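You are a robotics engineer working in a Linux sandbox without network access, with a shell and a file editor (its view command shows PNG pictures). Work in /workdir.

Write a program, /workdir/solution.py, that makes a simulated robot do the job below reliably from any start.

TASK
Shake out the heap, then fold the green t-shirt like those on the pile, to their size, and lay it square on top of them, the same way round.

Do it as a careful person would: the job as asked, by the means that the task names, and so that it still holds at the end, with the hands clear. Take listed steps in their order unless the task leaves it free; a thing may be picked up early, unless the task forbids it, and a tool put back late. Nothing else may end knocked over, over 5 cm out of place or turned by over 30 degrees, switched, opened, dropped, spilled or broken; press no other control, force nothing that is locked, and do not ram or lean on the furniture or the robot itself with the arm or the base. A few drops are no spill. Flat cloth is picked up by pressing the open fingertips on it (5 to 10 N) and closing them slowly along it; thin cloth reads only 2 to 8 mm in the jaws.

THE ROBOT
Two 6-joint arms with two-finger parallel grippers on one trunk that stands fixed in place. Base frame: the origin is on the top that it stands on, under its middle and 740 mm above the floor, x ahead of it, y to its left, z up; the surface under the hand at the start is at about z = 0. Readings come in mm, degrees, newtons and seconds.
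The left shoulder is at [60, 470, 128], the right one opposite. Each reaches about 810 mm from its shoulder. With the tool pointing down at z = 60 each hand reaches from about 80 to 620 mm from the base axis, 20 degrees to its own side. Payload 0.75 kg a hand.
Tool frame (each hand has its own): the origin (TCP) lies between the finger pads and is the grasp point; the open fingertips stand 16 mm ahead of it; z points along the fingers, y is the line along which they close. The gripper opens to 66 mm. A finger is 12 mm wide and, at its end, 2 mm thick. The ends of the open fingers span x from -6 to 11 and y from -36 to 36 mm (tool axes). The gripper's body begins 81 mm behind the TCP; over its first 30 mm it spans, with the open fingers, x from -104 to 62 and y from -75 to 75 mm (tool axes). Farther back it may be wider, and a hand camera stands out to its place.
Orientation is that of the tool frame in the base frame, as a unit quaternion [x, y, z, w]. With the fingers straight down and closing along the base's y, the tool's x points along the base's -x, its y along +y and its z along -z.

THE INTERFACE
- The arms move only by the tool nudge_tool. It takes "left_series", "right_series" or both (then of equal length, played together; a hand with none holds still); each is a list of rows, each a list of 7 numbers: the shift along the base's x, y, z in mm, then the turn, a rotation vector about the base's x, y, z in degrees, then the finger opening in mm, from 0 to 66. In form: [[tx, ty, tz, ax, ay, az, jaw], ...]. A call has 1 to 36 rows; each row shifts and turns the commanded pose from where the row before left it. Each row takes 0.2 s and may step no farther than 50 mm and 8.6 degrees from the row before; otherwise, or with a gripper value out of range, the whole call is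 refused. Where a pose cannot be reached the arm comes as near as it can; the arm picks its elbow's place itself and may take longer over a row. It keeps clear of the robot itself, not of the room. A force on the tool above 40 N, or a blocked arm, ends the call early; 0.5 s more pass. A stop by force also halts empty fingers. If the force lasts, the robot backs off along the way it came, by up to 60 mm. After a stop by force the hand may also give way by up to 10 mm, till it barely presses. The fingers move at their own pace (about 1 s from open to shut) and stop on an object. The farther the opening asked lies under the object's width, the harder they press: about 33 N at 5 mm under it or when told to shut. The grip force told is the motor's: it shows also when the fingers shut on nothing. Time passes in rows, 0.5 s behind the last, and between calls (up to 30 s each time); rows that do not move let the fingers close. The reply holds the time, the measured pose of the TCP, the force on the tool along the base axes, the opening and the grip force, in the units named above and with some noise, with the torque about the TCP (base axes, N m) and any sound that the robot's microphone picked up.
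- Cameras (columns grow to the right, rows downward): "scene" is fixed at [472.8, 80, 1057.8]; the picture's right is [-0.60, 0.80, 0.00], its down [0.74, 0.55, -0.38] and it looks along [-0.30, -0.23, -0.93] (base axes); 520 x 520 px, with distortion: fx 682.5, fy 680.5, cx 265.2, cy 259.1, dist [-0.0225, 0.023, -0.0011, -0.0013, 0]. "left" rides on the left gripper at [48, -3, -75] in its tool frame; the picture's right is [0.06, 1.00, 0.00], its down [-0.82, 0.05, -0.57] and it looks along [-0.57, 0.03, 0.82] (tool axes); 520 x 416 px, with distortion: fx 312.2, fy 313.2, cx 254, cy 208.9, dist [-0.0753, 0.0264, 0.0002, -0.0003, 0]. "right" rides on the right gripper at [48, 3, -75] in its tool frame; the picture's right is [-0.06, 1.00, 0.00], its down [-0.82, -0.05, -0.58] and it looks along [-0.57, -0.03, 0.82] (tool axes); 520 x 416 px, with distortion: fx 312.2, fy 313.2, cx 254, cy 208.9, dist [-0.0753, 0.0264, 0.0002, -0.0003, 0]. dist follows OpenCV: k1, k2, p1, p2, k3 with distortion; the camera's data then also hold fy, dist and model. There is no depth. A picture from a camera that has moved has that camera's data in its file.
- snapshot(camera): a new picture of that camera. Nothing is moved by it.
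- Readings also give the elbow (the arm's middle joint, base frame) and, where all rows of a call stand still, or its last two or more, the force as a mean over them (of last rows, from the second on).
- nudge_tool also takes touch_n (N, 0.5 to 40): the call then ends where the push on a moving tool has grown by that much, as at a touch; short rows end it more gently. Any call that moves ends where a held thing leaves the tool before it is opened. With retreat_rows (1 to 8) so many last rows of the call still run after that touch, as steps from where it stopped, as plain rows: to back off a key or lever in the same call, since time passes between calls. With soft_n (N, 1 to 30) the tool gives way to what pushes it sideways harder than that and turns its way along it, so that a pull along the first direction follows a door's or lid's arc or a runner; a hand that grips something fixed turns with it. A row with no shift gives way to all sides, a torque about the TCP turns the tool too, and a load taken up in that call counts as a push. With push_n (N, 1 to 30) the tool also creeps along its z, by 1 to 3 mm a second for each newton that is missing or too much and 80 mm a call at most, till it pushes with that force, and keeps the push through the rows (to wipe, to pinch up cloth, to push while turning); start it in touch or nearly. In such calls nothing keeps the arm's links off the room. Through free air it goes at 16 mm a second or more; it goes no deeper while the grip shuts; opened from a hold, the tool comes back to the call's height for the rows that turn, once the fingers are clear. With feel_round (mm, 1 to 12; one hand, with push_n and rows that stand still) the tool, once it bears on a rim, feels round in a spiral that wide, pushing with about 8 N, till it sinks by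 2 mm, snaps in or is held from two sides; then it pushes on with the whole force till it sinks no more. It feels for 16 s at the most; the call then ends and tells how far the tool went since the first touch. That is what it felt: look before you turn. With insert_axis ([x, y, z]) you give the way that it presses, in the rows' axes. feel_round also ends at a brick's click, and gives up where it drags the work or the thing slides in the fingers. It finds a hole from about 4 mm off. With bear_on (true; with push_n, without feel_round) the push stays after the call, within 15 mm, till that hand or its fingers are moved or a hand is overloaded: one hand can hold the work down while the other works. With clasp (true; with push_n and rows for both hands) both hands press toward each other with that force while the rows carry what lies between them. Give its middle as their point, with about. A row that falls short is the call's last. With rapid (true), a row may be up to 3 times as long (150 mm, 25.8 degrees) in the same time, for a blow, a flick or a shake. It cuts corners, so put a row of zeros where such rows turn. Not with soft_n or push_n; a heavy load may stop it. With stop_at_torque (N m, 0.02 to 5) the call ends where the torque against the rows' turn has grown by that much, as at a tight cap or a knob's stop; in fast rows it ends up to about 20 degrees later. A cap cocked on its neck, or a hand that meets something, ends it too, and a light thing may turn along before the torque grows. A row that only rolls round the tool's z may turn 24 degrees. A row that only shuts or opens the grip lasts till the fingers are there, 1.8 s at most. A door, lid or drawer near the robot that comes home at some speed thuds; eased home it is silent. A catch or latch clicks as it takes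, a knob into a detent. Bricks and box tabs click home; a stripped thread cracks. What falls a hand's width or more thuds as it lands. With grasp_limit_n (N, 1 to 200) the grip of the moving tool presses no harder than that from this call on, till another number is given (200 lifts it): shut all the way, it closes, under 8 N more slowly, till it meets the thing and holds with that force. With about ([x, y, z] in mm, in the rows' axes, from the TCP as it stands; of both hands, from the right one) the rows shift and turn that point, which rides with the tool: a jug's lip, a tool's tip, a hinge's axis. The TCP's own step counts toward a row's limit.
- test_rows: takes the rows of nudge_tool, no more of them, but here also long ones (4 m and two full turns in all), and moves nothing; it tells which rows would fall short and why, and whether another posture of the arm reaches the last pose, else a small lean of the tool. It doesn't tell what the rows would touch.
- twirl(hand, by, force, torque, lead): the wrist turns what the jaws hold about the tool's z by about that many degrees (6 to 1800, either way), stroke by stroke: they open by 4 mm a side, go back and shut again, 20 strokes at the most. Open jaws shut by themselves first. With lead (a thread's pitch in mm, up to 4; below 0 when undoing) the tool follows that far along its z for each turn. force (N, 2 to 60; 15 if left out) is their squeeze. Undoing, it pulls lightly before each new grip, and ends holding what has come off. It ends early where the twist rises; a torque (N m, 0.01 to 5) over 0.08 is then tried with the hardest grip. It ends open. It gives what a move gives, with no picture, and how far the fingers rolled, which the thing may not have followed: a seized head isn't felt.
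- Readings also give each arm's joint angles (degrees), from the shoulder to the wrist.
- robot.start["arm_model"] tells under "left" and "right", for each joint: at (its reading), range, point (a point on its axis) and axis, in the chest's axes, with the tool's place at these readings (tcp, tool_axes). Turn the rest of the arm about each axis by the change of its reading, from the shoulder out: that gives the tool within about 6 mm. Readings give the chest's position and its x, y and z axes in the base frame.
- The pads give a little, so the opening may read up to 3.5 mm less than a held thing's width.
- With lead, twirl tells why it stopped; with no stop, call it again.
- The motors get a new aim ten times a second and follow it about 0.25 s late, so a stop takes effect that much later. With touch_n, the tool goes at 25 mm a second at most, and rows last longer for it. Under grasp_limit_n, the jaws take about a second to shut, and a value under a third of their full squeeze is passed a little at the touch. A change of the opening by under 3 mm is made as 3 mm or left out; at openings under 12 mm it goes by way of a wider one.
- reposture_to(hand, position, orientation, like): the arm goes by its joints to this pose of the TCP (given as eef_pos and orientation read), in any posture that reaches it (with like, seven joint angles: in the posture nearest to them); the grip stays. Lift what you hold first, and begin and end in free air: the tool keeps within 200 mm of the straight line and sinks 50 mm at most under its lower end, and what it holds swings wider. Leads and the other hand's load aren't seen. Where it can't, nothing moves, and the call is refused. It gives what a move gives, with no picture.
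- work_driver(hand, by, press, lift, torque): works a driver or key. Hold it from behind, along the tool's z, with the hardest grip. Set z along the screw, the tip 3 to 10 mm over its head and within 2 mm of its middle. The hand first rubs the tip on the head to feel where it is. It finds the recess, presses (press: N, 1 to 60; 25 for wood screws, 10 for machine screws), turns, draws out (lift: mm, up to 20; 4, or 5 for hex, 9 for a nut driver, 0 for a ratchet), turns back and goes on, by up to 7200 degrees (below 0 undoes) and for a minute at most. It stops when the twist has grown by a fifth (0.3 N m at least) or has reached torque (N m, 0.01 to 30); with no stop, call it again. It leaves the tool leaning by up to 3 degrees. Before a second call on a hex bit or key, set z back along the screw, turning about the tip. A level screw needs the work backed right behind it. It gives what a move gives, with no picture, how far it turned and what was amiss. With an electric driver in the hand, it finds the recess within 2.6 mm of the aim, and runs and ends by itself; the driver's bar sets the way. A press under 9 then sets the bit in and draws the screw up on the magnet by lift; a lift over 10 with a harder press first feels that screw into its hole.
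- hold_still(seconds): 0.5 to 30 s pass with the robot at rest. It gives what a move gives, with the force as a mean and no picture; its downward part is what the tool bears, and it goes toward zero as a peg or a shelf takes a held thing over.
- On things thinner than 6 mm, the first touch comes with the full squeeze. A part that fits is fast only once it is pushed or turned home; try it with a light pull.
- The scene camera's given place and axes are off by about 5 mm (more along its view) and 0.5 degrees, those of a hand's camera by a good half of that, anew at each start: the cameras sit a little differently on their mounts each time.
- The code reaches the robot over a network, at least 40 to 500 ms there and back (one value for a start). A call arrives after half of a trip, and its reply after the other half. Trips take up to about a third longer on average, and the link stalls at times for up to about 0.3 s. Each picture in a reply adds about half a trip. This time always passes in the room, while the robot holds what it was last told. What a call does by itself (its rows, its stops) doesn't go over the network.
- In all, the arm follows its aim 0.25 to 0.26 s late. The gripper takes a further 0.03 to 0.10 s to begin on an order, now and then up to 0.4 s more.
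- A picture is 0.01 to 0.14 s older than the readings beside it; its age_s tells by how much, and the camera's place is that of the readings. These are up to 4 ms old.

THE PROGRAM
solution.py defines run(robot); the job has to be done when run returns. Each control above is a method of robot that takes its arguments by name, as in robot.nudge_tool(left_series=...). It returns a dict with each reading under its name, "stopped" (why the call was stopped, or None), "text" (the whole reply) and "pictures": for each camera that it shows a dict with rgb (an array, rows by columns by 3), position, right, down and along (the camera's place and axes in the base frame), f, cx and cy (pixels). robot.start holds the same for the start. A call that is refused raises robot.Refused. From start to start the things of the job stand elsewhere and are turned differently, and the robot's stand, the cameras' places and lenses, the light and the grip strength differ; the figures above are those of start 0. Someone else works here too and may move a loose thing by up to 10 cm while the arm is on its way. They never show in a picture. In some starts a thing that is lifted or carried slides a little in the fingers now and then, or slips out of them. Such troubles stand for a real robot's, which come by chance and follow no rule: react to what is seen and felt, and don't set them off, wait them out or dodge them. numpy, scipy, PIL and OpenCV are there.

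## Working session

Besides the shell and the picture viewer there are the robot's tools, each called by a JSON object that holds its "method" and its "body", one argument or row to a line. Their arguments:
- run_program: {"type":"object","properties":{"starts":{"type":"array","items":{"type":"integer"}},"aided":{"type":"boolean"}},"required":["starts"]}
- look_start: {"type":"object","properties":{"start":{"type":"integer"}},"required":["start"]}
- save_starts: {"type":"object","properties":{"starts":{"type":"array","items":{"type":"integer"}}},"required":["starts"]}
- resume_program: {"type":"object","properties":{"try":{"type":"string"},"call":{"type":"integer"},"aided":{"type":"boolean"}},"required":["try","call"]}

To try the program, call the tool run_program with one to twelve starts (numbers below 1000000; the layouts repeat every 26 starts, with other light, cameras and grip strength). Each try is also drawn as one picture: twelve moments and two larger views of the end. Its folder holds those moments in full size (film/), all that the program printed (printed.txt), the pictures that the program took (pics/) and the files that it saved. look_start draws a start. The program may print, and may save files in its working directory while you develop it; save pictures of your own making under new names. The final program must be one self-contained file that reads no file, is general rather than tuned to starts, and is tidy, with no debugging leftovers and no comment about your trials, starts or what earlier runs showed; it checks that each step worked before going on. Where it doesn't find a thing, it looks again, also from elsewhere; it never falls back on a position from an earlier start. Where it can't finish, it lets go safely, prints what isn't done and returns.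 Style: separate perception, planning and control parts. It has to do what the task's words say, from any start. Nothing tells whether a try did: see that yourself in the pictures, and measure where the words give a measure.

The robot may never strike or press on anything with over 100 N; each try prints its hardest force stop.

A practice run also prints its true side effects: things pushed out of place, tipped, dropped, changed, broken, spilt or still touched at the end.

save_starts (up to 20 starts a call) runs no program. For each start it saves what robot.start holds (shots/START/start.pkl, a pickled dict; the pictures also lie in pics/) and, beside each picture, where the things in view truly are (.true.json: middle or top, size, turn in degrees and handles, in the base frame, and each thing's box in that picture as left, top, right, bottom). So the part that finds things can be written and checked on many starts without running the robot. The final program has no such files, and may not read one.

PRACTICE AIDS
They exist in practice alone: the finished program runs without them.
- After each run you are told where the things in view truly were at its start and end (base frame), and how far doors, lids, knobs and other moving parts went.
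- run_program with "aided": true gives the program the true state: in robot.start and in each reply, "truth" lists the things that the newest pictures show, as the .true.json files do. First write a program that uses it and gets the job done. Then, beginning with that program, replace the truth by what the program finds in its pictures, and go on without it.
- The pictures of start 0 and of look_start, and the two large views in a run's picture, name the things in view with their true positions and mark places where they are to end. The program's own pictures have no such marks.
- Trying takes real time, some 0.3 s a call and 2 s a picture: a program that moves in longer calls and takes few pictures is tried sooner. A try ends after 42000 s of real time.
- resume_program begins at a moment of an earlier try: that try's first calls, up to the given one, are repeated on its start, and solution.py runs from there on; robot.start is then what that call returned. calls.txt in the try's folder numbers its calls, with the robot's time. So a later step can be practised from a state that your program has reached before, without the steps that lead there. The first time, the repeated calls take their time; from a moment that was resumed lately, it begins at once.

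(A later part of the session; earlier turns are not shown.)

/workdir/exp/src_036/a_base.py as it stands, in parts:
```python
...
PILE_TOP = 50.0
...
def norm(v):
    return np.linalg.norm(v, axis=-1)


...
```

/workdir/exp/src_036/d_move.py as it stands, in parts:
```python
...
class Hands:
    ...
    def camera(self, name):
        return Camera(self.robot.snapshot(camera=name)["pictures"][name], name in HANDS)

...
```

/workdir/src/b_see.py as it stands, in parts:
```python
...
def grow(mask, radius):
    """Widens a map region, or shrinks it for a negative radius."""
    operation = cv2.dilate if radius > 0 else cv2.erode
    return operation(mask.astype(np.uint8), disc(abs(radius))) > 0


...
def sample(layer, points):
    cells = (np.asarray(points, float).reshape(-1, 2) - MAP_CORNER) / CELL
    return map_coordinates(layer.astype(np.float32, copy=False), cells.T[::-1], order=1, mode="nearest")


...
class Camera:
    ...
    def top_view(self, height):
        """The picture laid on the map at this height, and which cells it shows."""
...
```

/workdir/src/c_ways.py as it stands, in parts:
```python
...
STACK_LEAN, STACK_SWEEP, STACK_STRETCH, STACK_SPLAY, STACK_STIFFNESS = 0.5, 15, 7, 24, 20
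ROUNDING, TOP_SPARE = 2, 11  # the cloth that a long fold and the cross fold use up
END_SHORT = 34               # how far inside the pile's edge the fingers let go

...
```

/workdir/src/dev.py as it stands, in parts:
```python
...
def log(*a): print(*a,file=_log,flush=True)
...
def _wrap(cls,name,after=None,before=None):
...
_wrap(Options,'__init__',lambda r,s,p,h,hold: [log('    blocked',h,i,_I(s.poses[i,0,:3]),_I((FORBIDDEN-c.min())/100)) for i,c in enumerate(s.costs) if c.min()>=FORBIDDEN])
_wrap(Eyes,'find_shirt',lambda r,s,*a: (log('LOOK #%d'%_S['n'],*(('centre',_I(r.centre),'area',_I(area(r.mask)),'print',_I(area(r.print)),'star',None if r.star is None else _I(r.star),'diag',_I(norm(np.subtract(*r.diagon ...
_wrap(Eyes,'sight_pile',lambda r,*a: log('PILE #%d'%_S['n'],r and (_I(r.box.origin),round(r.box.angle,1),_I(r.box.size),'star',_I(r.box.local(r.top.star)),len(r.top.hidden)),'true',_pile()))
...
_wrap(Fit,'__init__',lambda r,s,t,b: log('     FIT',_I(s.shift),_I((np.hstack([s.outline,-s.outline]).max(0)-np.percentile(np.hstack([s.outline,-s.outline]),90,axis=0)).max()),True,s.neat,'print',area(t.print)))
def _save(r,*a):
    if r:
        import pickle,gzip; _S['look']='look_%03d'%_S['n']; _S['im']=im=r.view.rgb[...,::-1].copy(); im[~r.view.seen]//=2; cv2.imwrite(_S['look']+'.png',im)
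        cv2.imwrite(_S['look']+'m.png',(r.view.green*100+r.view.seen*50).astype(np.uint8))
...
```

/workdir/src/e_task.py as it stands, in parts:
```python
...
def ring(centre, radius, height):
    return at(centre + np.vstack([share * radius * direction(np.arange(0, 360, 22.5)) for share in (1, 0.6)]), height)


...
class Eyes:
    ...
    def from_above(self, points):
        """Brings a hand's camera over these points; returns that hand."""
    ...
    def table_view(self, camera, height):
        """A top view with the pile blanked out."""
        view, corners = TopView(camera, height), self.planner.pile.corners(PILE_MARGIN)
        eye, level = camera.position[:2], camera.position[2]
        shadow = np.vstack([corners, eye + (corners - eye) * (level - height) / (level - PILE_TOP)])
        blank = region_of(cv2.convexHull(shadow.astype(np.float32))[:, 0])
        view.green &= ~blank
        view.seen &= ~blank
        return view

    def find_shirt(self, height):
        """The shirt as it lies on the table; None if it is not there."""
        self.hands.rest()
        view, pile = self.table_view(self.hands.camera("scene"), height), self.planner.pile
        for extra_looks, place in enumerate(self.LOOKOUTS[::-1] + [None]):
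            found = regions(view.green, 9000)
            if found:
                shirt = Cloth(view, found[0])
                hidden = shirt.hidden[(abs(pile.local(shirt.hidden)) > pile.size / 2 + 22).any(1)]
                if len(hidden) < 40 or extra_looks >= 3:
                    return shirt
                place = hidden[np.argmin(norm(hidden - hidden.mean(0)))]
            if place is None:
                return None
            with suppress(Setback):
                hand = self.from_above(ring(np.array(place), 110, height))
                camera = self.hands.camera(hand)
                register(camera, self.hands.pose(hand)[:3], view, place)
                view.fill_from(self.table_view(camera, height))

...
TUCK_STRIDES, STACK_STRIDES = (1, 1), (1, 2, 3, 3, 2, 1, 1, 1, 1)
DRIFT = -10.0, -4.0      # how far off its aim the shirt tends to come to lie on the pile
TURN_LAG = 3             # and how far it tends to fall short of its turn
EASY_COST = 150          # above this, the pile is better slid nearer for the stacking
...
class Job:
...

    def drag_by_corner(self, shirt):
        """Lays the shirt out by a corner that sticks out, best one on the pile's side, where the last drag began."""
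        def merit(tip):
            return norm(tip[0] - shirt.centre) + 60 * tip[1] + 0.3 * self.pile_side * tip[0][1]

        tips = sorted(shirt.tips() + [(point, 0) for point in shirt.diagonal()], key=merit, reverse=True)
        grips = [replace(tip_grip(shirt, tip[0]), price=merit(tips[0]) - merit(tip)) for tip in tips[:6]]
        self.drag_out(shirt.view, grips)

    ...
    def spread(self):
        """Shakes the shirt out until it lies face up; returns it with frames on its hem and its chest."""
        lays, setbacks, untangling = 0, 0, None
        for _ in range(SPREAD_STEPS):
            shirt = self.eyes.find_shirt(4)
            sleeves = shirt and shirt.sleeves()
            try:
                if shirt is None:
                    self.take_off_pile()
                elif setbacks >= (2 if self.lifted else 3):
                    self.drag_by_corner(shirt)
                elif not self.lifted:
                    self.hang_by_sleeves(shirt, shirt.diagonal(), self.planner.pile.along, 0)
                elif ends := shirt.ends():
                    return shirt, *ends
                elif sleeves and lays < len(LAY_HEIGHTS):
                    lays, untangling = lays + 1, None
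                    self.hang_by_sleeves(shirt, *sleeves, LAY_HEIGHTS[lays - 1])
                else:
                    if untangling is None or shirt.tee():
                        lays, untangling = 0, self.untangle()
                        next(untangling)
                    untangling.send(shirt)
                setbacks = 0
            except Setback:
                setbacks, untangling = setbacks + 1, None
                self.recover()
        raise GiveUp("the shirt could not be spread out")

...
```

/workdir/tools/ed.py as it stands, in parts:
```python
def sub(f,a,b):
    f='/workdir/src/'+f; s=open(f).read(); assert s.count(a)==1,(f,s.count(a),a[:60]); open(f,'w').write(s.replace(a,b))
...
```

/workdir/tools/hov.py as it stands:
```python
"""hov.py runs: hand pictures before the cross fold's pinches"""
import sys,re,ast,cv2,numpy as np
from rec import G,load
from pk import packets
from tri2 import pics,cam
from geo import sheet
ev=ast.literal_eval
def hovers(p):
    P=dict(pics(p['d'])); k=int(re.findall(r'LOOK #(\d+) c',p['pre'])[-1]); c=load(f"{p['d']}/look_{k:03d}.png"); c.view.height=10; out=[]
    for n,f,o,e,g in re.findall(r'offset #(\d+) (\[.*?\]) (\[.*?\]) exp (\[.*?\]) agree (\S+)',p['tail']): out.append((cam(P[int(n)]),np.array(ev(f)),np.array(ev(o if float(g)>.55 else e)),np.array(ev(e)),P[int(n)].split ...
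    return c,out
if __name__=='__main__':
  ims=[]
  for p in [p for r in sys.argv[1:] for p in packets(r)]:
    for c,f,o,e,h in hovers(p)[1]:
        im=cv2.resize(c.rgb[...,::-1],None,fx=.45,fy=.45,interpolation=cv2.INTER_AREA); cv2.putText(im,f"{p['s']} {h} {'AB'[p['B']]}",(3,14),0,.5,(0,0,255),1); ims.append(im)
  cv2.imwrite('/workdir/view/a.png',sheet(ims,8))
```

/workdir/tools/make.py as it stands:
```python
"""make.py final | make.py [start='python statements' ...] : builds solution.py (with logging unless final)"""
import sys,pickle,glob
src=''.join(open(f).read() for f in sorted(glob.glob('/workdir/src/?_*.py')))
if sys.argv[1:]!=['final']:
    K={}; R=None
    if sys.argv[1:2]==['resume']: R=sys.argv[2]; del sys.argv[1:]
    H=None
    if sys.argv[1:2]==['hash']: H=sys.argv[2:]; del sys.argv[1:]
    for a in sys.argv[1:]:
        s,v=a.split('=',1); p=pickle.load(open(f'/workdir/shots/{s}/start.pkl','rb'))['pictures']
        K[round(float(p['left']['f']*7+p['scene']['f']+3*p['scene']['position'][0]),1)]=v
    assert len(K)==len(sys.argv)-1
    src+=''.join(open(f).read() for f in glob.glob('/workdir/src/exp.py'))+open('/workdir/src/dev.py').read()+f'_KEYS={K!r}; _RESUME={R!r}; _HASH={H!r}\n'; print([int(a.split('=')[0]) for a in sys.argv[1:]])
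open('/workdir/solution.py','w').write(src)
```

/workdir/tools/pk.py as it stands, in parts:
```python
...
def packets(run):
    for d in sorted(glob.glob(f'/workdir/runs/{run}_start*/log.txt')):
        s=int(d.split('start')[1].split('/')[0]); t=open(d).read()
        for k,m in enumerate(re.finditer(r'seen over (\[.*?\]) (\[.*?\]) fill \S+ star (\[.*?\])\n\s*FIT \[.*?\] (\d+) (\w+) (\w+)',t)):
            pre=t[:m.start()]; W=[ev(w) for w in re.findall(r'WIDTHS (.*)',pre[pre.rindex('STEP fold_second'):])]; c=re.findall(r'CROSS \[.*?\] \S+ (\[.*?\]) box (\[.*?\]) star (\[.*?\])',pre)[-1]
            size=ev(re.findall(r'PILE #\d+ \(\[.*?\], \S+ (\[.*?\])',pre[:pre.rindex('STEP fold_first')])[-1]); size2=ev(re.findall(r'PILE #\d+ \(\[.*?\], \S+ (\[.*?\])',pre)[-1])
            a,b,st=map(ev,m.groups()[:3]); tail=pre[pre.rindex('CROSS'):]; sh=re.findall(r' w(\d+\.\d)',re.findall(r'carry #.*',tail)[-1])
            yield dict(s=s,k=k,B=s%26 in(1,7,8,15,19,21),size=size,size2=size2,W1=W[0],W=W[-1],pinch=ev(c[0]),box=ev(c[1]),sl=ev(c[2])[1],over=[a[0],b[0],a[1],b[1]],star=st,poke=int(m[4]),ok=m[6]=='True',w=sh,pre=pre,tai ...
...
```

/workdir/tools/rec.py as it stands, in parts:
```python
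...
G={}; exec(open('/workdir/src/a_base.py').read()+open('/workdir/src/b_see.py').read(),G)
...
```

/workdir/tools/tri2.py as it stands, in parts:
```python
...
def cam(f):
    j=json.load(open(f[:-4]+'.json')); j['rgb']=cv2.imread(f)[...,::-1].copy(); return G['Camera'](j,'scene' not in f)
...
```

```bash
cd /workdir; cp -r src exp/src_037; cd tools; cat > _e.py <<'E'
from ed import *
sub('e_task.py','''        eye, level = camera.position[:2], camera.position[2]
        shadow = np.vstack([corners, eye + (corners - eye) * (level - height) / (level - PILE_TOP)])
''','''        eye, level, top = camera.position[:2], camera.position[2], PILE_TOP + 45 * camera.on_hand
        shadow = np.vstack([corners, eye + (corners - eye) * (level - height) / (level - top)])
''')
sub('e_task.py','''    def find_shirt(self, height):
        """The shirt as it lies on the table; None if it is not there."""''','''    def find_shirt(self, height, search=True):
        """The shirt as it lies on the table; None if it is not there. A search goes on with the hands' cameras."""''')
sub('e_task.py','''            if place is None:
                return None
            with suppress(Setback):
                hand = self.from_above(ring(np.array(place), 110, height))''','''            elif place is None or not search:
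                return None
            with suppress(Setback):
                hand = self.from_above(ring(np.array(place), 110, height))''')
sub('e_task.py','shirt = self.eyes.find_shirt(4)','shirt = self.eyes.find_shirt(4, search=not self.stacked)')
sub('e_task.py','''    def drag_by_corner(self, shirt):''','''    def drag_by_corner(self, shirt, skip=0):''')
sub('e_task.py','''key=merit, reverse=True)
        grips =''','''key=merit, reverse=True)
        tips = tips[skip % len(tips):]
        grips =''')
sub('e_task.py','''                elif setbacks >= (2 if self.lifted else 3):
                    self.drag_by_corner(shirt)''','''                elif setbacks >= (2 if self.lifted else 3):
                    self.drag_by_corner(shirt, max(setbacks - 3, 0))''')
E
python3 _e.py; sed -n '/def find_shirt/,/def usual_offset/p' ../src/e_task.py; ls ../runs | sed 's/_start.*//' | uniq -c | tail -8; export OMP_NUM_THREADS=1; python3 pk.py 036 037
```

```text
    def find_shirt(self, height, search=True):
        """The shirt as it lies on the table; None if it is not there. A search goes on with the hands' cameras."""
        self.hands.rest()
        view, pile = self.table_view(self.hands.camera("scene"), height), self.planner.pile
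        for extra_looks, place in enumerate(self.LOOKOUTS[::-1] + [None]):
            found = regions(view.green, 9000)
            if found:
                shirt = Cloth(view, found[0])
                hidden = shirt.hidden[(abs(pile.local(shirt.hidden)) > pile.size / 2 + 22).any(1)]
                if len(hidden) < 40 or extra_looks >= 3:
                    return shirt
                place = hidden[np.argmin(norm(hidden - hidden.mean(0)))]
            elif place is None or not search:
                return None
            with suppress(Setback):
                hand = self.from_above(ring(np.array(place), 110, height))
                camera = self.hands.camera(hand)
                register(camera, self.hands.pose(hand)[:3], view, place)
                view.fill_from(self.table_view(camera, height))

    def usual_offset(self, hand):
     12 026
      1 027
     12 028
     12 029
     12 030
     12 035
     12 036
     12 037
118063/1 A 23 [227,186] [226,187] [194,182,182,184,188] [53,-49] -5 [6.0,5.7] [6,4,23,10] [41,20] 15 ok
118063/3 A 23 [226,187] [225,185] [174,185,179,183,185] [55,-45] -8 [4.4,2.6] [10,4,24,17] [38,14] 17 NO
118063/5 A 23 [225,185] [225,187] [198,194,194,190,190] [62,-67] 1 [6.2,4.7] [4,8,18,23] [41,-11] 15 NO
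138318/1 A 24 [222,182] [222,182] [186,182,182,190,206] [59,-49] -9 [5.9,5.2] [1,8,11,31] [36,9] 14 NO
138318/3 A 24 [222,182] [222,182] [187,183,177,177,183] [43,-57] 5 [6.3,6.3] [7,4,15,-3] [39,21] 13 ok
140338/1 A 16 [217,181] [220,182] [185,179,171,169,167] [58,-42] -12 [6.5,6.8] [-1,15,11,26] [24,19] 13 NO
140338/3 A 16 [221,182] [217,181] [178,182,182,190,196] [57,-50] -12 [7.2,6.8] [5,6,18,20] [35,11] 16 ok
142466/1 A 12 [219,182] [222,182] [188,178,172,170,170] [46,-54] 0 [6.6,6.4] [1,1,9,6] [41,3] 8 ok
145213/1 A 3 [221,182] [220,183] [182,168,156,156,160] [48,-52] 5 [6.8,5.4] [3,10,22,19] [27,2] 15 NO
145213/3 A 3 [220,183] [221,182] [182,174,160,154,162] [47,-53] 3 [6.5,6.8] [12,2,14,7] [41,2] 13 ok
189382/1 A 24 [220,181] [220,180] [180,172,168,168,172] [48,-52] -4 [6.3,5.7] [9,7,14,5] [36,0] 13 ok
189382/3 A 24 [220,180] [220,181] [174,170,164,172,184] [49,-51] -2 [6.9,6.3] [-2,5,15,10] [29,9] 11 ok
205402/1 A 2 [220,187] [225,187] [182,176,172,172,172] [41,-59] 8 [6.0,4.1] [-4,28,-2,9] [33,-11] 9 NO
227791/1 A 5 [217,181] [221,183] [174,172,172,172,168] [57,-43] -9 [5.9,4.5] [-5,8,9,14] [9,8] 10 ok
228577/1 A 11 [216,180] [218,189] [183,183,179,179,185] [61,-42] -15 [6.5,6.8] [-4,8,-5,16] [31,-3] 10 ok
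238365/1 A 23 [226,186] [224,187] [180,174,174,176,182] [48,-52] -1 [5.9,5.1] [3,5,12,10] [44,-8] 12 ok
246870/1 A 0 [213,177] [218,179] [166,154,152,150,154] [51,-49] 1 [5.8,6.1] [-8,14,4,10] [19,3] 8 ok
251530/1 A 6 [220,185] [220,182] [186,182,182,178,178] [58,-42] -13 [5.3,4.9] [1,19,17,33] [23,25] 13 NO
263030/1 A 14 [220,183] [218,179] [182,178,176,174,178] [45,-55] 3 [6.5,4.9] [-1,3,1,8] [35,-14] 9 ok
297938/1 A 4 [221,187] [223,183] [172,166,168,174,176] [47,-53] 1 [5.6,6.7] [-3,9,20,0] [33,1] 12 ok
139823/1 B 21 [221,183] [219,183] [184,180,176,172,172] [53,-47] -8 [6.3,6.3] [-8,26,17,0] [22,16] 9 NO
139823/4 B 21 [219,183] [220,183] [180,201,205,197,205] [50,-55] -25 [6.9,3.3] [9,0,30,29] [41,28] 12 NO
143769/1 B 15 [217,181] [218,181] [168,168,172,178,198] [50,-50] -6 [6.7,6.6] [0,8,12,11] [37,1] 12 ok
151107/1 B 21 [220,181] [219,181] [191,181,177,175,179] [46,-54] 0 [5.5,5.8] [-8,21,21,10] [30,-3] 12 ok
151107/3 B 21 [219,181] [220,181] [172,172,172,176,190] [49,-51] -1 [4.8,5.3] [0,20,13,10] [31,-16] 11 ok
168299/1 B 1 [225,189] [226,191] [175,189,197,201,209] [66,-63] -10 [5.3,6.8] [-2,27,27,17] [22,-6] 11 NO
168299/3 B 1 [226,191] [226,190] [88,184,182,184,196] [57,-45] -10 [6.2,5.5] [0,18,7,17] [34,-22] 10 ok
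192193/1 B 1 [224,189] [225,191] [173,186,198,202,208] [57,-55] -18 [6.2,4.3] [15,4,33,23] [44,31] 14 NO
192193/3 B 1 [225,191] [224,189] [194,190,182,176,188] [56,-50] -6 [5.9,5.9] [-2,11,12,-1] [30,9] 12 ok
193949/1 B 15 [218,181] [219,181] [184,174,170,170,180] [56,-44] -10 [6.3,6.8] [-5,10,18,0] [24,26] 12 ok
202301/1 B 21 [223,182] [220,182] [176,172,168,166,172] [50,-50] -5 [5.9,3.5] [21,3,22,5] [47,16] 14 NO
267073/1 B 1 [223,188] [226,189] [176,176,178,188,202] [55,-45] -8 [6.5,5.0] [14,18,8,9] [55,0] 11 NO
280496/1 B 8 [219,181] [220,180] [168,166,170,174,184] [53,-47] -8 [4.5,5.9] [8,10,9,8] [43,-1] 8 ok
280793/1 B 19 [218,178] [218,178] [166,160,168,174,190] [54,-46] -9 [6.2,5.3] [12,6,14,16] [40,-7] 14 NO
```

```bash
cd /workdir/tools; export OMP_NUM_THREADS=1; cat > _c.py <<'E'
import sys,re,ast,cv2,itertools,pickle,numpy as np
from rec import G,load
from pk import packets
from hov import hovers
from geo import sheet
M=G['MAP_POINTS']; norm=G['norm']; grow=G['grow']; sample=G['sample']
def pale(rgb):
    r,g,b=np.moveaxis(rgb.astype(np.float32),-1,0); return cv2.GaussianBlur((r+b)/2,(0,0),1.0)
def match(cam,strip,focus,guess):
    v=G['TopView'](cam,10); rgb,shown=cam.top_view(10)
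    body=grow(grow(v.green,30),-30)
    use=grow(shown,-4)&grow(body,-6)&(norm(M+guess-focus)<110)
    P=M[use]+guess; a=pale(v.rgb)[use]; ok=sample(grow(strip.mask,-14),P)>.5; P,a=P[ok],a[ok]
    if len(a)<200: return np.zeros(2),0,v
    S=np.array(list(itertools.product(np.arange(-10,11,2.),np.arange(-34,35,2.))))
    b=sample(pale(strip.view.rgb),P+S[:,None]).reshape(len(S),-1)
    a=(a-a.mean())/a.std(); b=(b-b.mean(1,keepdims=True))/b.std(1,keepdims=True); c=b@a/len(a)
    return S[c.argmax()],c.max(),v
ims=[];R=[]
for p in [p for r in sys.argv[1:] for p in packets(r)]:
    strip,H=hovers(p); o=[]; q={}
    for c,f,off,e,h in H[-2:]:
        s,cc,v=match(c,strip,f,off); o.append(f"{h} off{off.tolist()} exp{e.tolist()} d{s.astype(int).tolist()} {cc:.2f}".replace(', ',',')); q[h]=(s,cc,off,e)
    print(f"{p['s']}/{p['n']}",'AB'[p['B']],*o,'over',p['over'],'star',p['star'],'L',p['over'][0]+p['over'][1])
    R.append({k:p[k] for k in('s','n','B','over','star','size2')}|q)
pickle.dump(R,open('/tmp/hv.pkl','wb'))
E
python3 _c.py 035 036 037
```

```text
15557/1 A l off[4,4] exp[-7,3] d[-10,0] 0.82 r off[-12,15] exp[-10,16] d[8,2] 0.90 over [5, -6, 26, 3] star [36, 23] L -1
237/1 A l off[6,-12] exp[8,-12] d[10,-6] 0.94 r off[3,-4] exp[4,-4] d[6,0] 0.97 over [0, 2, 22, -2] star [21, 24] L 2
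27437/1 B l off[-3,10] exp[-2,13] d[10,-2] 0.91 r off[-2,2] exp[-2,2] d[-4,4] 0.84 over [-7, 11, 8, 6] star [30, -12] L 4
42522/1 A l off[9,9] exp[6,10] d[-10,-2] 0.93 r off[2,2] exp[0,2] d[6,2] 0.94 over [5, -7, 10, 15] star [34, 5] L -2
53056/1 A l off[14,-5] exp[6,-7] d[-10,-2] 0.81 r off[3,-10] exp[0,-10] d[0,-8] 0.97 over [2, -4, 22, 0] star [33, 5] L -2
54905/1 B l off[2,8] exp[3,9] d[4,0] 0.84 r off[20,-3] exp[9,-4] d[-10,-4] 0.56 over [-4, 14, 14, 12] star [27, 12] L 10
59808/1 B l off[8,3] exp[8,3] d[10,34] 0.53 r off[5,6] exp[-1,4] d[-6,-30] 0.63 over [-8, 20, 24, 16] star [17, -2] L 12
61953/1 B l off[-14,-2] exp[-9,-1] d[-8,26] 0.22 r off[1,-12] exp[-2,-8] d[10,-2] 0.86 over [-2, 19, 10, 15] star [21, 20] L 17
70872/1 A l off[-6,7] exp[-6,2] d[-10,-8] 0.80 r off[-2,14] exp[-2,10] d[10,2] 0.92 over [-1, 1, 7, 9] star [35, -19] L 0
71290/1 A l off[-2,-1] exp[-6,-1] d[-8,10] 0.72 r off[-3,-3] exp[-6,-4] d[4,-2] 0.96 over [5, 3, 13, 1] star [34, 7] L 8
73057/1 A l off[0,-3] exp[3,-6] d[-10,2] 0.72 r off[-3,-4] exp[-6,-4] d[0,-2] 0.95 over [5, 0, 24, -4] star [47, 14] L 5
91381/1 A l off[8,-18] exp[4,-18] d[-4,-4] 0.93 r off[0,-12] exp[3,-12] d[-2,0] 0.95 over [10, -2, 22, 11] star [37, 19] L 8
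118063/1 A l off[7,4] exp[5,7] d[-10,26] 0.75 r off[4,15] exp[2,12] d[2,0] 0.94 over [6, 4, 23, 10] star [41, 20] L 10
118063/3 A l off[8,-1] exp[8,5] d[-10,20] 0.47 r off[4,16] exp[2,10] d[10,2] 0.86 over [10, 4, 24, 17] star [38, 14] L 14
118063/5 A l off[5,4] exp[5,5] d[-4,12] 0.61 r off[2,18] exp[-8,20] d[8,-6] 0.86 over [4, 8, 18, 23] star [41, -11] L 12
138318/1 A l off[-4,-7] exp[-8,-4] d[0,8] 0.84 r off[-6,-7] exp[-10,-5] d[0,-2] 0.91 over [1, 8, 11, 31] star [36, 9] L 9
138318/3 A l off[-4,-11] exp[-8,-5] d[-10,-34] 0.38 r off[-6,-7] exp[-8,-8] d[-2,-2] 0.94 over [7, 4, 15, -3] star [39, 21] L 11
139823/1 B l off[-8,24] exp[0,21] d[-10,-12] 0.12 r off[11,9] exp[-1,8] d[2,2] 0.82 over [-8, 26, 17, 0] star [22, 16] L 18
139823/4 B l off[-8,21] exp[-2,21] d[-10,-34] 0.29 r off[7,15] exp[-1,12] d[2,-34] 0.36 over [9, 0, 30, 29] star [41, 28] L 9
140338/1 A l off[10,12] exp[3,10] d[-4,-2] 0.93 r off[3,9] exp[6,9] d[8,0] 0.94 over [-1, 15, 11, 26] star [24, 19] L 14
140338/3 A l off[10,12] exp[4,10] d[0,-4] 0.90 r off[3,8] exp[-2,14] d[2,-2] 0.94 over [5, 6, 18, 20] star [35, 11] L 11
142466/1 A l off[10,13] exp[0,11] d[-8,6] 0.70 r off[-2,12] exp[4,15] d[4,0] 0.94 over [1, 1, 9, 6] star [41, 3] L 2
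143769/1 B l off[2,4] exp[7,10] d[0,0] 0.92 r off[8,-2] exp[4,-1] d[-4,2] 0.84 over [0, 8, 12, 11] star [37, 1] L 8
145213/1 A l off[2,5] exp[-3,5] d[-8,0] 0.50 r off[-4,12] exp[-8,14] d[2,2] 0.96 over [3, 10, 22, 19] star [27, 2] L 13
145213/3 A l off[-4,4] exp[-4,4] d[-10,0] 0.56 r off[-4,14] exp[-6,15] d[2,0] 0.96 over [12, 2, 14, 7] star [41, 2] L 14
151107/1 B l off[-14,-3] exp[-6,-4] d[-10,-34] 0.18 r off[3,-18] exp[-8,-18] d[6,6] 0.81 over [-8, 21, 21, 10] star [30, -3] L 13
151107/3 B l off[-14,-9] exp[-10,-12] d[-4,6] 0.60 r off[4,-16] exp[-2,-12] d[10,0] 0.72 over [0, 20, 13, 10] star [31, -16] L 20
168299/1 B l off[-23,-3] exp[-13,-3] d[-10,34] 0.49 r off[-25,18] exp[-23,16] d[-10,-34] 0.12 over [-2, 27, 27, 17] star [22, -6] L 25
168299/3 B l off[-17,2] exp[-19,0] d[-4,0] 0.98 r off[-25,21] exp[-23,18] d[-10,14] 0.16 over [0, 18, 7, 17] star [34, -22] L 18
189382/1 A l off[-11,-9] exp[-14,-8] d[-10,16] 0.35 r off[-10,-10] exp[-9,-9] d[2,-2] 0.96 over [9, 7, 14, 5] star [36, 0] L 16
189382/3 A l off[-8,-12] exp[-10,-8] d[-4,16] 0.79 r off[-13,-3] exp[-13,-4] d[6,-10] 0.96 over [-2, 5, 15, 10] star [29, 9] L 3
192193/1 B l off[-1,9] exp[1,6] d[4,4] 0.92 r off[-10,8] exp[-6,13] d[-10,-2] 0.54 over [15, 4, 33, 23] star [44, 31] L 19
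192193/3 B l off[-1,8] exp[2,2] d[0,0] 0.92 r off[-6,14] exp[-6,14] d[-10,-4] 0.64 over [-2, 11, 12, -1] star [30, 9] L 9
193949/1 B l off[-6,15] exp[6,9] d[0,0] 0.97 r off[4,0] exp[-2,3] d[-6,2] 0.88 over [-5, 10, 18, 0] star [24, 26] L 5
202301/1 B l off[9,21] exp[14,18] d[0,-4] 0.23 r off[29,1] exp[20,1] d[-10,34] 0.25 over [21, 3, 22, 5] star [47, 16] L 24
205402/1 A l off[18,8] exp[6,10] d[-10,16] 0.43 r off[9,3] exp[3,3] d[0,-2] 0.96 over [-4, 28, -2, 9] star [33, -11] L 24
227791/1 A l off[8,1] exp[9,1] d[-8,-34] 0.81 r off[5,-4] exp[-4,-3] d[-4,14] 0.99 over [-5, 8, 9, 14] star [9, 8] L 3
228577/1 A l off[-3,16] exp[-2,14] d[-8,-4] 0.91 r off[-4,2] exp[0,2] d[6,4] 0.94 over [-4, 8, -5, 16] star [31, -3] L 4
238365/1 A l off[8,5] exp[9,7] d[-10,12] 0.62 r off[0,9] exp[-2,4] d[4,0] 0.93 over [3, 5, 12, 10] star [44, -8] L 8
246870/1 A l off[-10,6] exp[-8,4] d[-10,-4] 0.87 r off[-8,3] exp[-10,2] d[4,8] 0.89 over [-8, 14, 4, 10] star [19, 3] L 6
251530/1 A l off[-3,-13] exp[-6,-11] d[-4,4] 0.85 r off[-1,0] exp[-1,-2] d[0,0] 0.97 over [1, 19, 17, 33] star [23, 25] L 20
263030/1 A l off[-3,14] exp[2,14] d[-6,0] 0.92 r off[-2,10] exp[-3,10] d[2,0] 0.94 over [-1, 3, 1, 8] star [35, -14] L 2
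267073/1 B l off[9,-14] exp[10,-8] d[2,20] 0.92 r off[-2,-1] exp[-2,7] d[-10,2] 0.66 over [14, 18, 8, 9] star [55, 0] L 32
280496/1 B l off[2,8] exp[4,6] d[0,0] 0.98 r off[0,2] exp[-3,2] d[-6,-34] 0.57 over [8, 10, 9, 8] star [43, -1] L 18
280793/1 B l off[-4,-8] exp[-3,-9] d[0,0] 0.86 r off[9,-16] exp[-2,-15] d[2,-4] 0.83 over [12, 6, 14, 16] star [40, -7] L 18
297938/1 A l off[4,2] exp[-2,2] d[-10,8] 0.93 r off[-4,-8] exp[-2,-4] d[10,0] 0.92 over [-3, 9, 20, 0] star [33, 1] L 6
```

```bash
cd /workdir/tools; cat > _c.py <<'E'
import glob,re
R=[]
for f in sorted(glob.glob('/workdir/runs/0[23]*_start*/log.txt')):
    t=open(f).read(); s=int(f.split('start')[1].split('/')[0]); run=f.split('/')[3][:3]
    for m in re.finditer(r'TOP #\d+ pile (.*)\n\s*tee .* top (\S+) corners .* sides (.*)\n\s*seen over (\[.*?\]) (\[.*?\]) fill \S+ star (.*)\n\s*FIT',t):
        a,b=eval(m[4]),eval(m[5]); S=sorted(eval(m[3]))
        R.append(('AB'[s%26 in(1,7,8,15,19,21)],run,s,s%26,'true',S,'top',m[2],'seenL',a[0]+b[0],'seenW',a[1]+b[1]))
for r in sorted(R):
    if r[1]>='025': print(*r)
E
python3 _c.py; ls ../runs/037_start267073; cat ../runs/037_start267073/printed.txt
```

```text
A 026 6 6 true [166, 167, 182, 210] top 105.0 seenL 2 seenW 19
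A 026 6 6 true [167, 192, 195, 205] top 86.0 seenL 14 seenW 22
A 026 9 9 true [154, 163, 163, 205] top 114.0 seenL 20 seenW 1
A 026 9 9 true [156, 186, 189, 190] top 91.0 seenL 7 seenW 7
A 026 9 9 true [157, 193, 196, 198] top 92.0 seenL 7 seenW 18
A 026 9 9 true [158, 178, 179, 198] top 104.0 seenL 8 seenW 2
A 026 10 10 true [148, 154, 166, 172] top 128.0 seenL -6 seenW 14
A 026 10 10 true [157, 166, 170, 194] top 100.0 seenL -4 seenW 15
A 026 10 10 true [163, 168, 169, 188] top 108.0 seenL -7 seenW 14
A 026 10 10 true [166, 167, 183, 199] top 91.0 seenL -3 seenW 19
A 026 13 13 true [149, 156, 200, 200] top 108.0 seenL 8 seenW 13
A 026 13 13 true [151, 185, 199, 214] top 101.0 seenL 25 seenW 13
A 026 13 13 true [155, 157, 198, 203] top 99.0 seenL 11 seenW 10
A 026 14 14 true [153, 192, 197, 200] top 102.0 seenL -2 seenW 21
A 026 14 14 true [168, 197, 203, 213] top 88.0 seenL 5 seenW 29
A 026 22 22 true [112, 168, 177, 195] top 122.0 seenL -11 seenW 22
A 026 22 22 true [143, 145, 181, 199] top 109.0 seenL -11 seenW 24
A 026 22 22 true [153, 164, 189, 201] top 100.0 seenL -7 seenW 27
A 026 22 22 true [176, 192, 199, 200] top 92.0 seenL 8 seenW 26
A 026 23 23 true [169, 173, 186, 204] top 97.0 seenL -1 seenW 5
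A 026 23 23 true [177, 186, 193, 196] top 93.0 seenL -2 seenW 11
A 026 24 24 true [158, 188, 195, 203] top 95.0 seenL 2 seenW 26
A 028 2 2 true [168, 193, 194, 200] top 98.0 seenL 12 seenW 13
A 028 13 13 true [157, 175, 184, 191] top 101.0 seenL 10 seenW 14
A 028 28 2 true [155, 188, 202, 224] top 95.0 seenL 34 seenW 17
A 030 118 14 true [165, 184, 203, 205] top 92.0 seenL 14 seenW 16
A 030 583 11 true [171, 179, 188, 190] top 92.0 seenL -10 seenW 0
A 030 6369 25 true [158, 185, 192, 192] top 95.0 seenL 2 seenW 15
A 030 6556 4 true [153, 188, 192, 200] top 96.0 seenL 9 seenW 11
A 030 7722 0 true [168, 186, 195, 198] top 92.0 seenL -2 seenW 15
A 030 7928 24 true [171, 190, 191, 205] top 91.0 seenL 7 seenW 36
A 030 8940 22 true [147, 187, 197, 197] top 97.0 seenL 8 seenW 20
A 030 10212 20 true [146, 187, 194, 212] top 96.0 seenL 9 seenW 27
A 030 10250 6 true [179, 188, 191, 198] top 90.0 seenL 5 seenW 27
B 026 15 15 true [149, 177, 179, 195] top 117.0 seenL 11 seenW 19
B 026 15 15 true [153, 184, 188, 197] top 107.0 seenL 12 seenW 29
B 026 15 15 true [165, 173, 197, 219] top 99.0 seenL 17 seenW 34
B 026 15 15 true [192, 194, 204, 205] top 90.0 seenL 30 seenW 42
B 026 21 21 true [119, 172, 185, 196] top 122.0 seenL 2 seenW 48
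B 026 21 21 true [130, 148, 149, 172] top 129.0 seenL -14 seenW 38
B 026 21 21 true [149, 174, 189, 199] top 102.0 seenL 16 seenW 47
B 026 21 21 true [175, 183, 193, 197] top 93.0 seenL 30 seenW 48
B 028 8 8 true [178, 188, 194, 198] top 95.0 seenL 8 seenW 36
B 028 21 21 true [168, 181, 192, 194] top 99.0 seenL 20 seenW 29
B 028 27 1 true [175, 200, 202, 207] top 94.0 seenL 23 seenW 30
B 028 33 7 true [179, 198, 199, 202] top 90.0 seenL 6 seenW 17
B 030 1171 1 true [159, 201, 207, 233] top 97.0 seenL 35 seenW 36
B 030 3569 7 true [166, 195, 195, 203] top 95.0 seenL 6 seenW 38
calls.txt
film
film.png
log.txt
look_013.png
look_013g.png
look_013m.png
look_029.png
look_029g.png
look_029m.png
look_044.png
look_044g.png
look_044m.png
look_067.png
look_067g.png
look_067m.png
look_130.png
look_130g.png
look_130m.png
look_143.png
look_143g.png
look_143m.png
look_159.png
look_159g.png
look_159m.png
look_175.png
look_175g.png
look_175m.png
look_190.png
look_190g.png
look_190m.png
look_205.png
look_205m.png
pics
printed.txt
solution.py
top_1.png
top_2.png
Starting over: the shirt does not lie neatly on the pile
Not done: dev time limit
```

```bash
cd /workdir/tools; export OMP_NUM_THREADS=1; cat > _e.py <<'E'
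from ed import *
sub('e_task.py','DRIFT = -10.0, -4.0      #','DRIFT = -7.0, -3.0       #')
sub('e_task.py','TURN_LAG = 3 ','TURN_LAG = 2 ')
sub('c_ways.py','''ROUNDING, TOP_SPARE = 2, 11  # the cloth that a long fold and the cross fold use up
END_SHORT = 34               #''','''ROUNDING, TOP_SPARE = 2, 8  # the cloth that a long fold and the cross fold use up
END_SHORT = 37              #''')
E
python3 _e.py; python3 make.py; (python3 fake.py 0 1 2>&1 | tail -4 | cut -c1-200) & (SLIP=3 HAND=left python3 fake.py 21 2 2>&1 | tail -4 | cut -c1-200); wait; python3 -c "
import random; random.seed(3801)
L=[1,7,21,19,0,2,5,10,13,17,20,25]
print([26*random.randrange(11600,15000)+l for l in L])"
```

```text
[]
CRASH TypeError("<lambda>() got an unexpected keyword argument 'search'")
21 t 19 cpu 2 slack 13 gap 99  []
CRASH TypeError("<lambda>() got an unexpected keyword argument 'search'")
2 t 23 cpu 2 slack 20 gap 99  []
CRASH TypeError("<lambda>() got an unexpected keyword argument 'search'")
0 t 25 cpu 3 slack 7 gap 99  []
CRASH TypeError("<lambda>() got an unexpected keyword argument 'search'")
1 t 19 cpu 2 slack 15 gap 99  []
[327029, 348615, 347121, 384611, 383682, 339276, 333845, 331952, 356707, 340721, 304766, 356095]
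```

```bash
cd /workdir/tools; export OMP_NUM_THREADS=1; cat > _e.py <<'E'
from ed import *
sub('dev.py',"_wrap(Eyes,'find_shirt',lambda r,s,*a:","_wrap(Eyes,'find_shirt',lambda r,s,*a,**k:")
sub('dev.py',"def _save(r,*a):","def _save(r,*a,**k):")
E
python3 _e.py; grep -n find_shirt fake.py | cut -c1-200; python3 make.py; (python3 fake.py 0 1 2>&1 | tail -4 | cut -c1-200) & (SLIP=3 HAND=left python3 fake.py 21 2 2>&1 | tail -4 | cut -c1-200); wait
```

```text
[]
0 t 180 cpu 28 slack -12 gap 32 pushed ['FAKE slack left -12.0 [409. 397.  10. -84.  -0.  11.]', 'FAKE slack left -12.0 [423. 137.  10. -90.  -0. -11.]']
1 t 133 cpu 25 slack -7 gap 30 plan_stacking ['FAKE slack right -7.0 [   3. -286.   77.   97.   48.   23.]', 'FAKE slack right -7.0 [   3. -286.   77.   97.   48.   23.]']
21 t 136 cpu 31 slack -2 gap 22 plan_stacking []
2 t 146 cpu 29 slack 3 gap 31 plan_stacking []
```

```bash
cd /workdir/tools; python3 make.py hash '_LIMIT=3300'
```

```text
[]
```

{"method": "run_program", "body": {
  "starts": [327029,348615,347121,384611,383682,339276,333845,331952,356707,340721,304766,356095]
}}

```text
start 327029: the program ran to its end; ended at 269 s after 121 calls; force stops 0; side effects: none; picture: runs/038_start327029/film.png
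truly, at the start (base frame, mm): green t-shirt middle [160.0, 97.0, 32.0], its own corners (two of the hem, then the upper outer ends) [[81.0, 105.0, 1.0], [154.0, 101.0, 1.0], [193.0, -8.0, 1.0], [118.0, 181.0, 1.0]], the middle of its top edge [239.0, 61.0, 5.0], 21% lying open; advent wreath leaflet middle [307.0, -836.0, 93.0], turned -88.0 degrees; folded green t-shirt middle [80.0, -240.0, 39.0], turned -100.0 degrees; folded green t-shirt middle [90.0, -241.0, 18.0], turned -103.0 degrees; pile board middle [86.0, -236.0, 4.0], turned -101.0 degrees
truly, at the end (base frame, mm): green t-shirt middle [81.0, -234.0, 64.0], its own corners (two of the hem, then the upper outer ends) [[159.0, -199.0, 51.0], [130.0, -282.0, 54.0], [149.0, -219.0, 60.0], [151.0, -266.0, 68.0]], the middle of its top edge [196.0, -261.0, 41.0], 27% lying open; folded green t-shirt middle [80.0, -240.0, 39.0], turned -100.0 degrees; folded green t-shirt middle [90.0, -241.0, 18.0], turned -103.0 degrees; pile board middle [86.0, -236.0, 4.0], turned -101.0 degrees

start 348615: the program ran to its end; ended at 472 s after 210 calls; force stops 0; side effects: none; picture: runs/038_start348615/film.png
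truly, at the start (base frame, mm): green t-shirt middle [193.0, 193.0, 32.0], its own corners (two of the hem, then the upper outer ends) [[126.0, 152.0, 1.0], [186.0, 193.0, 1.0], [284.0, 130.0, 1.0], [109.0, 235.0, 1.0]], the middle of its top edge [278.0, 213.0, 5.0], 20% lying open; folded green t-shirt middle [202.0, -261.0, 39.0], turned -96.0 degrees; folded green t-shirt middle [212.0, -261.0, 18.0], turned -98.0 degrees; pile board middle [208.0, -257.0, 4.0], turned -97.0 degrees
truly, at the end (base frame, mm): green t-shirt middle [302.0, 68.0, 5.0], its own corners (two of the hem, then the upper outer ends) [[418.0, 294.0, 2.0], [218.0, 291.0, 4.0], [317.0, -50.0, 1.0], [490.0, -34.0, 1.0]], the middle of its top edge [282.0, -128.0, 2.0], 75% lying open; folded green t-shirt middle [202.0, -261.0, 39.0], turned -96.0 degrees; folded green t-shirt middle [212.0, -261.0, 18.0], turned -98.0 degrees; pile board middle [208.0, -257.0, 4.0], turned -97.0 degrees; advent wreath leaflet middle [470.0, -788.0, 93.0], turned -83.0 degrees
Starting over: the shirt does not lie neatly on the pile
Not done: dev time limit

start 347121: the program ran to its end; ended at 490 s after 198 calls; force stops 0; side effects: none; picture: runs/038_start347121/film.png
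truly, at the start (base frame, mm): green t-shirt middle [171.0, 190.0, 32.0], its own corners (two of the hem, then the upper outer ends) [[93.0, 178.0, 1.0], [164.0, 193.0, 1.0], [230.0, 97.0, 1.0], [109.0, 262.0, 1.0]], the middle of its top edge [257.0, 176.0, 5.0], 20% lying open; folded green t-shirt middle [53.0, -236.0, 39.0], turned -81.0 degrees
truly, at the end (base frame, mm): green t-shirt middle [288.0, 297.0, 16.0], its own corners (two of the hem, then the upper outer ends) [[296.0, 170.0, 2.0], [238.0, 80.0, 4.0], [253.0, 260.0, 16.0], [229.0, 384.0, 4.0]], the middle of its top edge [261.0, 425.0, 18.0], 34% lying open; folded green t-shirt middle [53.0, -236.0, 39.0], turned -81.0 degrees; folded green t-shirt middle [64.0, -228.0, 18.0], turned -84.0 degrees; pile board middle [57.0, -231.0, 4.0], turned -83.0 degrees; advent wreath leaflet middle [301.0, -812.0, 93.0], turned -87.0 degrees
Starting over: the fingers did not get the cloth
Not done: dev time limit

start 384611: the program ran to its end; ended at 483 s after 247 calls; force stops 0; side effects: none; picture: runs/038_start384611/film.png
truly, at the start (base frame, mm): green t-shirt middle [187.0, 160.0, 32.0], its own corners (two of the hem, then the upper outer ends) [[113.0, 132.0, 1.0], [179.0, 162.0, 1.0], [264.0, 81.0, 1.0], [111.0, 217.0, 1.0]], the middle of its top edge [274.0, 164.0, 5.0], 21% lying open; folded green t-shirt middle [133.0, -251.0, 39.0], turned -91.0 degrees; folded green t-shirt middle [143.0, -254.0, 18.0], turned -94.0 degrees; pile board middle [138.0, -247.0, 4.0], turned -93.0 degrees; advent wreath leaflet middle [419.0, -776.0, 93.0], turned -83.0 degrees
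truly, at the end (base frame, mm): green t-shirt middle [274.0, 141.0, 10.0], its own corners (two of the hem, then the upper outer ends) [[407.0, -13.0, 5.0], [409.0, 273.0, 2.0], [244.0, 346.0, 7.0], [256.0, -79.0, 13.0]], the middle of its top edge [195.0, 141.0, 13.0], 52% lying open; folded green t-shirt middle [132.0, -252.0, 39.0], turned -91.0 degrees; folded green t-shirt middle [143.0, -254.0, 18.0], turned -94.0 degrees; pile board middle [138.0, -247.0, 4.0], turned -93.0 degrees; advent wreath leaflet middle [419.0, -776.0, 93.0], turned -83.0 degrees
Starting over: the shirt does not lie neatly on the pile
Starting over: the fingers caught a layer too many
Starting over: the fingers caught a layer too many
Not done: dev time limit

start 383682: the program ran to its end; ended at 296 s after 147 calls; force stops 0; side effects: none; picture: runs/038_start383682/film.png
truly, at the start (base frame, mm): green t-shirt middle [253.0, -191.0, 32.0], its own corners (two of the hem, then the upper outer ends) [[330.0, -173.0, 1.0], [260.0, -194.0, 1.0], [187.0, -102.0, 1.0], [320.0, -257.0, 1.0]], the middle of its top edge [167.0, -183.0, 5.0], 20% lying open; folded green t-shirt middle [375.0, 288.0, 39.0], turned 100.0 degrees; folded green t-shirt middle [364.0, 276.0, 18.0], turned 98.0 degrees; pile board middle [370.0, 282.0, 4.0], turned 99.0 degrees
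truly, at the end (base frame, mm): green t-shirt middle [399.0, 297.0, 67.0], its own corners (two of the hem, then the upper outer ends) [[341.0, 242.0, 55.0], [319.0, 332.0, 57.0], [364.0, 269.0, 67.0], [363.0, 311.0, 79.0]], the middle of its top edge [291.0, 258.0, 51.0], 28% lying open; folded green t-shirt middle [375.0, 292.0, 39.0], turned 101.0 degrees; folded green t-shirt middle [364.0, 280.0, 18.0], turned 98.0 degrees; pile board middle [370.0, 287.0, 4.0], turned 99.0 degrees

start 339276: the program ran to its end; ended at 262 s after 110 calls; force stops 0; side effects: none; picture: runs/038_start339276/film.png
truly, at the start (base frame, mm): green t-shirt middle [137.0, -160.0, 32.0], its own corners (two of the hem, then the upper outer ends) [[216.0, -148.0, 1.0], [144.0, -163.0, 1.0], [78.0, -67.0, 1.0], [200.0, -231.0, 1.0]], the middle of its top edge [52.0, -146.0, 5.0], 21% lying open; folded green t-shirt middle [293.0, 264.0, 39.0], turned 84.0 degrees; folded green t-shirt middle [283.0, 266.0, 18.0], turned 82.0 degrees; pile board middle [287.0, 260.0, 4.0], turned 83.0 degrees
truly, at the end (base frame, mm): green t-shirt middle [314.0, 275.0, 72.0], its own corners (two of the hem, then the upper outer ends) [[278.0, 265.0, 53.0], [275.0, 352.0, 66.0], [273.0, 254.0, 67.0], [254.0, 280.0, 63.0]], the middle of its top edge [188.0, 299.0, 57.0], 26% lying open; folded green t-shirt middle [293.0, 264.0, 39.0], turned 84.0 degrees; folded green t-shirt middle [283.0, 266.0, 18.0], turned 82.0 degrees; pile board middle [287.0, 260.0, 4.0], turned 83.0 degrees

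start 333845: the program ran to its end; ended at 217 s after 101 calls; force stops 0; side effects: none; picture: runs/038_start333845/film.png
truly, at the start (base frame, mm): green t-shirt middle [268.0, -141.0, 32.0], its own corners (two of the hem, then the upper outer ends) [[340.0, -175.0, 1.0], [272.0, -148.0, 1.0], [271.0, -31.0, 1.0], [279.0, -235.0, 1.0]], the middle of its top edge [205.0, -82.0, 5.0], 20% lying open; folded green t-shirt middle [319.0, 275.0, 39.0], turned 80.0 degrees; folded green t-shirt middle [309.0, 278.0, 18.0], turned 77.0 degrees; pile board middle [313.0, 271.0, 4.0], turned 78.0 degrees
truly, at the end (base frame, mm): green t-shirt middle [333.0, 269.0, 68.0], its own corners (two of the hem, then the upper outer ends) [[243.0, 242.0, 56.0], [278.0, 340.0, 53.0], [291.0, 241.0, 67.0], [298.0, 297.0, 66.0]], the middle of its top edge [228.0, 294.0, 51.0], 25% lying open; folded green t-shirt middle [319.0, 275.0, 39.0], turned 80.0 degrees; folded green t-shirt middle [309.0, 278.0, 18.0], turned 77.0 degrees; pile board middle [313.0, 271.0, 4.0], turned 78.0 degrees

start 331952: the program ran to its end; ended at 649 s after 296 calls; force stops 0; side effects: none; picture: runs/038_start331952/film.png
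truly, at the start (base frame, mm): green t-shirt middle [233.0, -76.0, 32.0], its own corners (two of the hem, then the upper outer ends) [[312.0, -89.0, 1.0], [239.0, -81.0, 1.0], [207.0, 31.0, 1.0], [270.0, -163.0, 1.0]], the middle of its top edge [157.0, -36.0, 5.0], 20% lying open; folded green t-shirt middle [346.0, 314.0, 39.0], turned 88.0 degrees; folded green t-shirt middle [334.0, 309.0, 18.0], turned 85.0 degrees; pile board middle [341.0, 309.0, 4.0], turned 87.0 degrees
truly, at the end (base frame, mm): green t-shirt middle [348.0, 298.0, 68.0], its own corners (two of the hem, then the upper outer ends) [[291.0, 241.0, 51.0], [279.0, 354.0, 59.0], [289.0, 274.0, 51.0], [284.0, 342.0, 67.0]], the middle of its top edge [236.0, 332.0, 51.0], 28% lying open; folded green t-shirt middle [347.0, 307.0, 39.0], turned 89.0 degrees; folded green t-shirt middle [334.0, 301.0, 18.0], turned 86.0 degrees; pile board middle [341.0, 303.0, 4.0], turned 87.0 degrees
Starting over: the shirt does not lie neatly on the pile
Starting over: the shirt does not lie neatly on the pile
Not done: dev time limit

start 356707: the program ran to its end; ended at 270 s after 142 calls; force stops 0; side effects: none; picture: runs/038_start356707/film.png
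truly, at the start (base frame, mm): green t-shirt middle [239.0, -59.0, 32.0], its own corners (two of the hem, then the upper outer ends) [[317.0, -67.0, 1.0], [245.0, -63.0, 1.0], [206.0, 47.0, 1.0], [280.0, -143.0, 1.0]], the middle of its top edge [160.0, -23.0, 5.0], 21% lying open; folded green t-shirt middle [306.0, 324.0, 39.0], turned 108.0 degrees; folded green t-shirt middle [297.0, 311.0, 18.0], turned 106.0 degrees; pile board middle [303.0, 318.0, 4.0], turned 107.0 degrees
truly, at the end (base frame, mm): green t-shirt middle [320.0, 337.0, 68.0], its own corners (two of the hem, then the upper outer ends) [[250.0, 294.0, 61.0], [262.0, 366.0, 58.0], [281.0, 318.0, 66.0], [270.0, 346.0, 72.0]], the middle of its top edge [214.0, 292.0, 51.0], 27% lying open; folded green t-shirt middle [305.0, 328.0, 39.0], turned 106.0 degrees; folded green t-shirt middle [296.0, 315.0, 18.0], turned 104.0 degrees; pile board middle [301.0, 321.0, 4.0], turned 105.0 degrees

start 340721: the program ran to its end; ended at 498 s after 224 calls; force stops 0; side effects: none; picture: runs/038_start340721/film.png
truly, at the start (base frame, mm): green t-shirt middle [220.0, -133.0, 32.0], its own corners (two of the hem, then the upper outer ends) [[295.0, -107.0, 1.0], [228.0, -134.0, 1.0], [146.0, -51.0, 1.0], [294.0, -192.0, 1.0]], the middle of its top edge [134.0, -134.0, 5.0], 20% lying open; folded green t-shirt middle [302.0, 279.0, 39.0], turned 87.0 degrees; folded green t-shirt middle [292.0, 281.0, 18.0], turned 85.0 degrees; pile board middle [296.0, 275.0, 4.0], turned 86.0 degrees
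truly, at the end (base frame, mm): green t-shirt middle [243.0, -79.0, 7.0], its own corners (two of the hem, then the upper outer ends) [[446.0, 89.0, 2.0], [440.0, -230.0, 2.0], [166.0, -258.0, 4.0], [169.0, 154.0, 5.0]], the middle of its top edge [233.0, -98.0, 15.0], 69% lying open; folded green t-shirt middle [302.0, 279.0, 39.0], turned 87.0 degrees; folded green t-shirt middle [292.0, 281.0, 18.0], turned 85.0 degrees; pile board middle [296.0, 275.0, 4.0], turned 86.0 degrees
Starting over: the shirt does not lie neatly on the pile
Not done: dev time limit

start 304766: the program ran to its end; ended at 560 s after 272 calls; force stops 0; side effects: none; picture: runs/038_start304766/film.png
truly, at the start (base frame, mm): green t-shirt middle [199.0, -159.0, 32.0], its own corners (two of the hem, then the upper outer ends) [[278.0, -156.0, 1.0], [206.0, -163.0, 1.0], [152.0, -60.0, 1.0], [252.0, -237.0, 1.0]], the middle of its top edge [116.0, -135.0, 5.0], 21% lying open; folded green t-shirt middle [341.0, 348.0, 39.0], turned 108.0 degrees; folded green t-shirt middle [332.0, 335.0, 18.0], turned 105.0 degrees; pile board middle [337.0, 342.0, 4.0], turned 107.0 degrees
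truly, at the end (base frame, mm): green t-shirt middle [352.0, 358.0, 65.0], its own corners (two of the hem, then the upper outer ends) [[296.0, 289.0, 61.0], [272.0, 382.0, 57.0], [262.0, 356.0, 55.0], [294.0, 364.0, 72.0]], the middle of its top edge [254.0, 306.0, 51.0], 30% lying open; folded green t-shirt middle [343.0, 353.0, 39.0], turned 105.0 degrees; folded green t-shirt middle [332.0, 347.0, 18.0], turned 103.0 degrees; pile board middle [338.0, 355.0, 4.0], turned 105.0 degrees
Starting over: the shirt does not lie neatly on the pile
Starting over: the shirt does not lie neatly on the pile
Not done: dev time limit

start 356095: the program ran to its end; ended at 494 s after 253 calls; force stops 0; side effects: none; picture: runs/038_start356095/film.png
truly, at the start (base frame, mm): green t-shirt middle [190.0, -146.0, 32.0], its own corners (two of the hem, then the upper outer ends) [[266.0, -122.0, 1.0], [198.0, -147.0, 1.0], [119.0, -62.0, 1.0], [262.0, -207.0, 1.0]], the middle of its top edge [103.0, -144.0, 5.0], 21% lying open; folded green t-shirt middle [372.0, 315.0, 39.0], turned 95.0 degrees; folded green t-shirt middle [360.0, 308.0, 18.0], turned 92.0 degrees; pile board middle [367.0, 310.0, 4.0], turned 94.0 degrees
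truly, at the end (base frame, mm): green t-shirt middle [240.0, -106.0, 7.0], its own corners (two of the hem, then the upper outer ends) [[332.0, 123.0, 2.0], [180.0, 112.0, 2.0], [254.0, -227.0, 10.0], [437.0, -208.0, 2.0]], the middle of its top edge [211.0, -300.0, 2.0], 70% lying open; folded green t-shirt middle [371.0, 312.0, 39.0], turned 92.0 degrees; folded green t-shirt middle [360.0, 309.0, 18.0], turned 90.0 degrees; pile board middle [364.0, 310.0, 4.0], turned 91.0 degrees
Starting over: the shirt does not lie neatly on the pile
Not done: dev time limit
```

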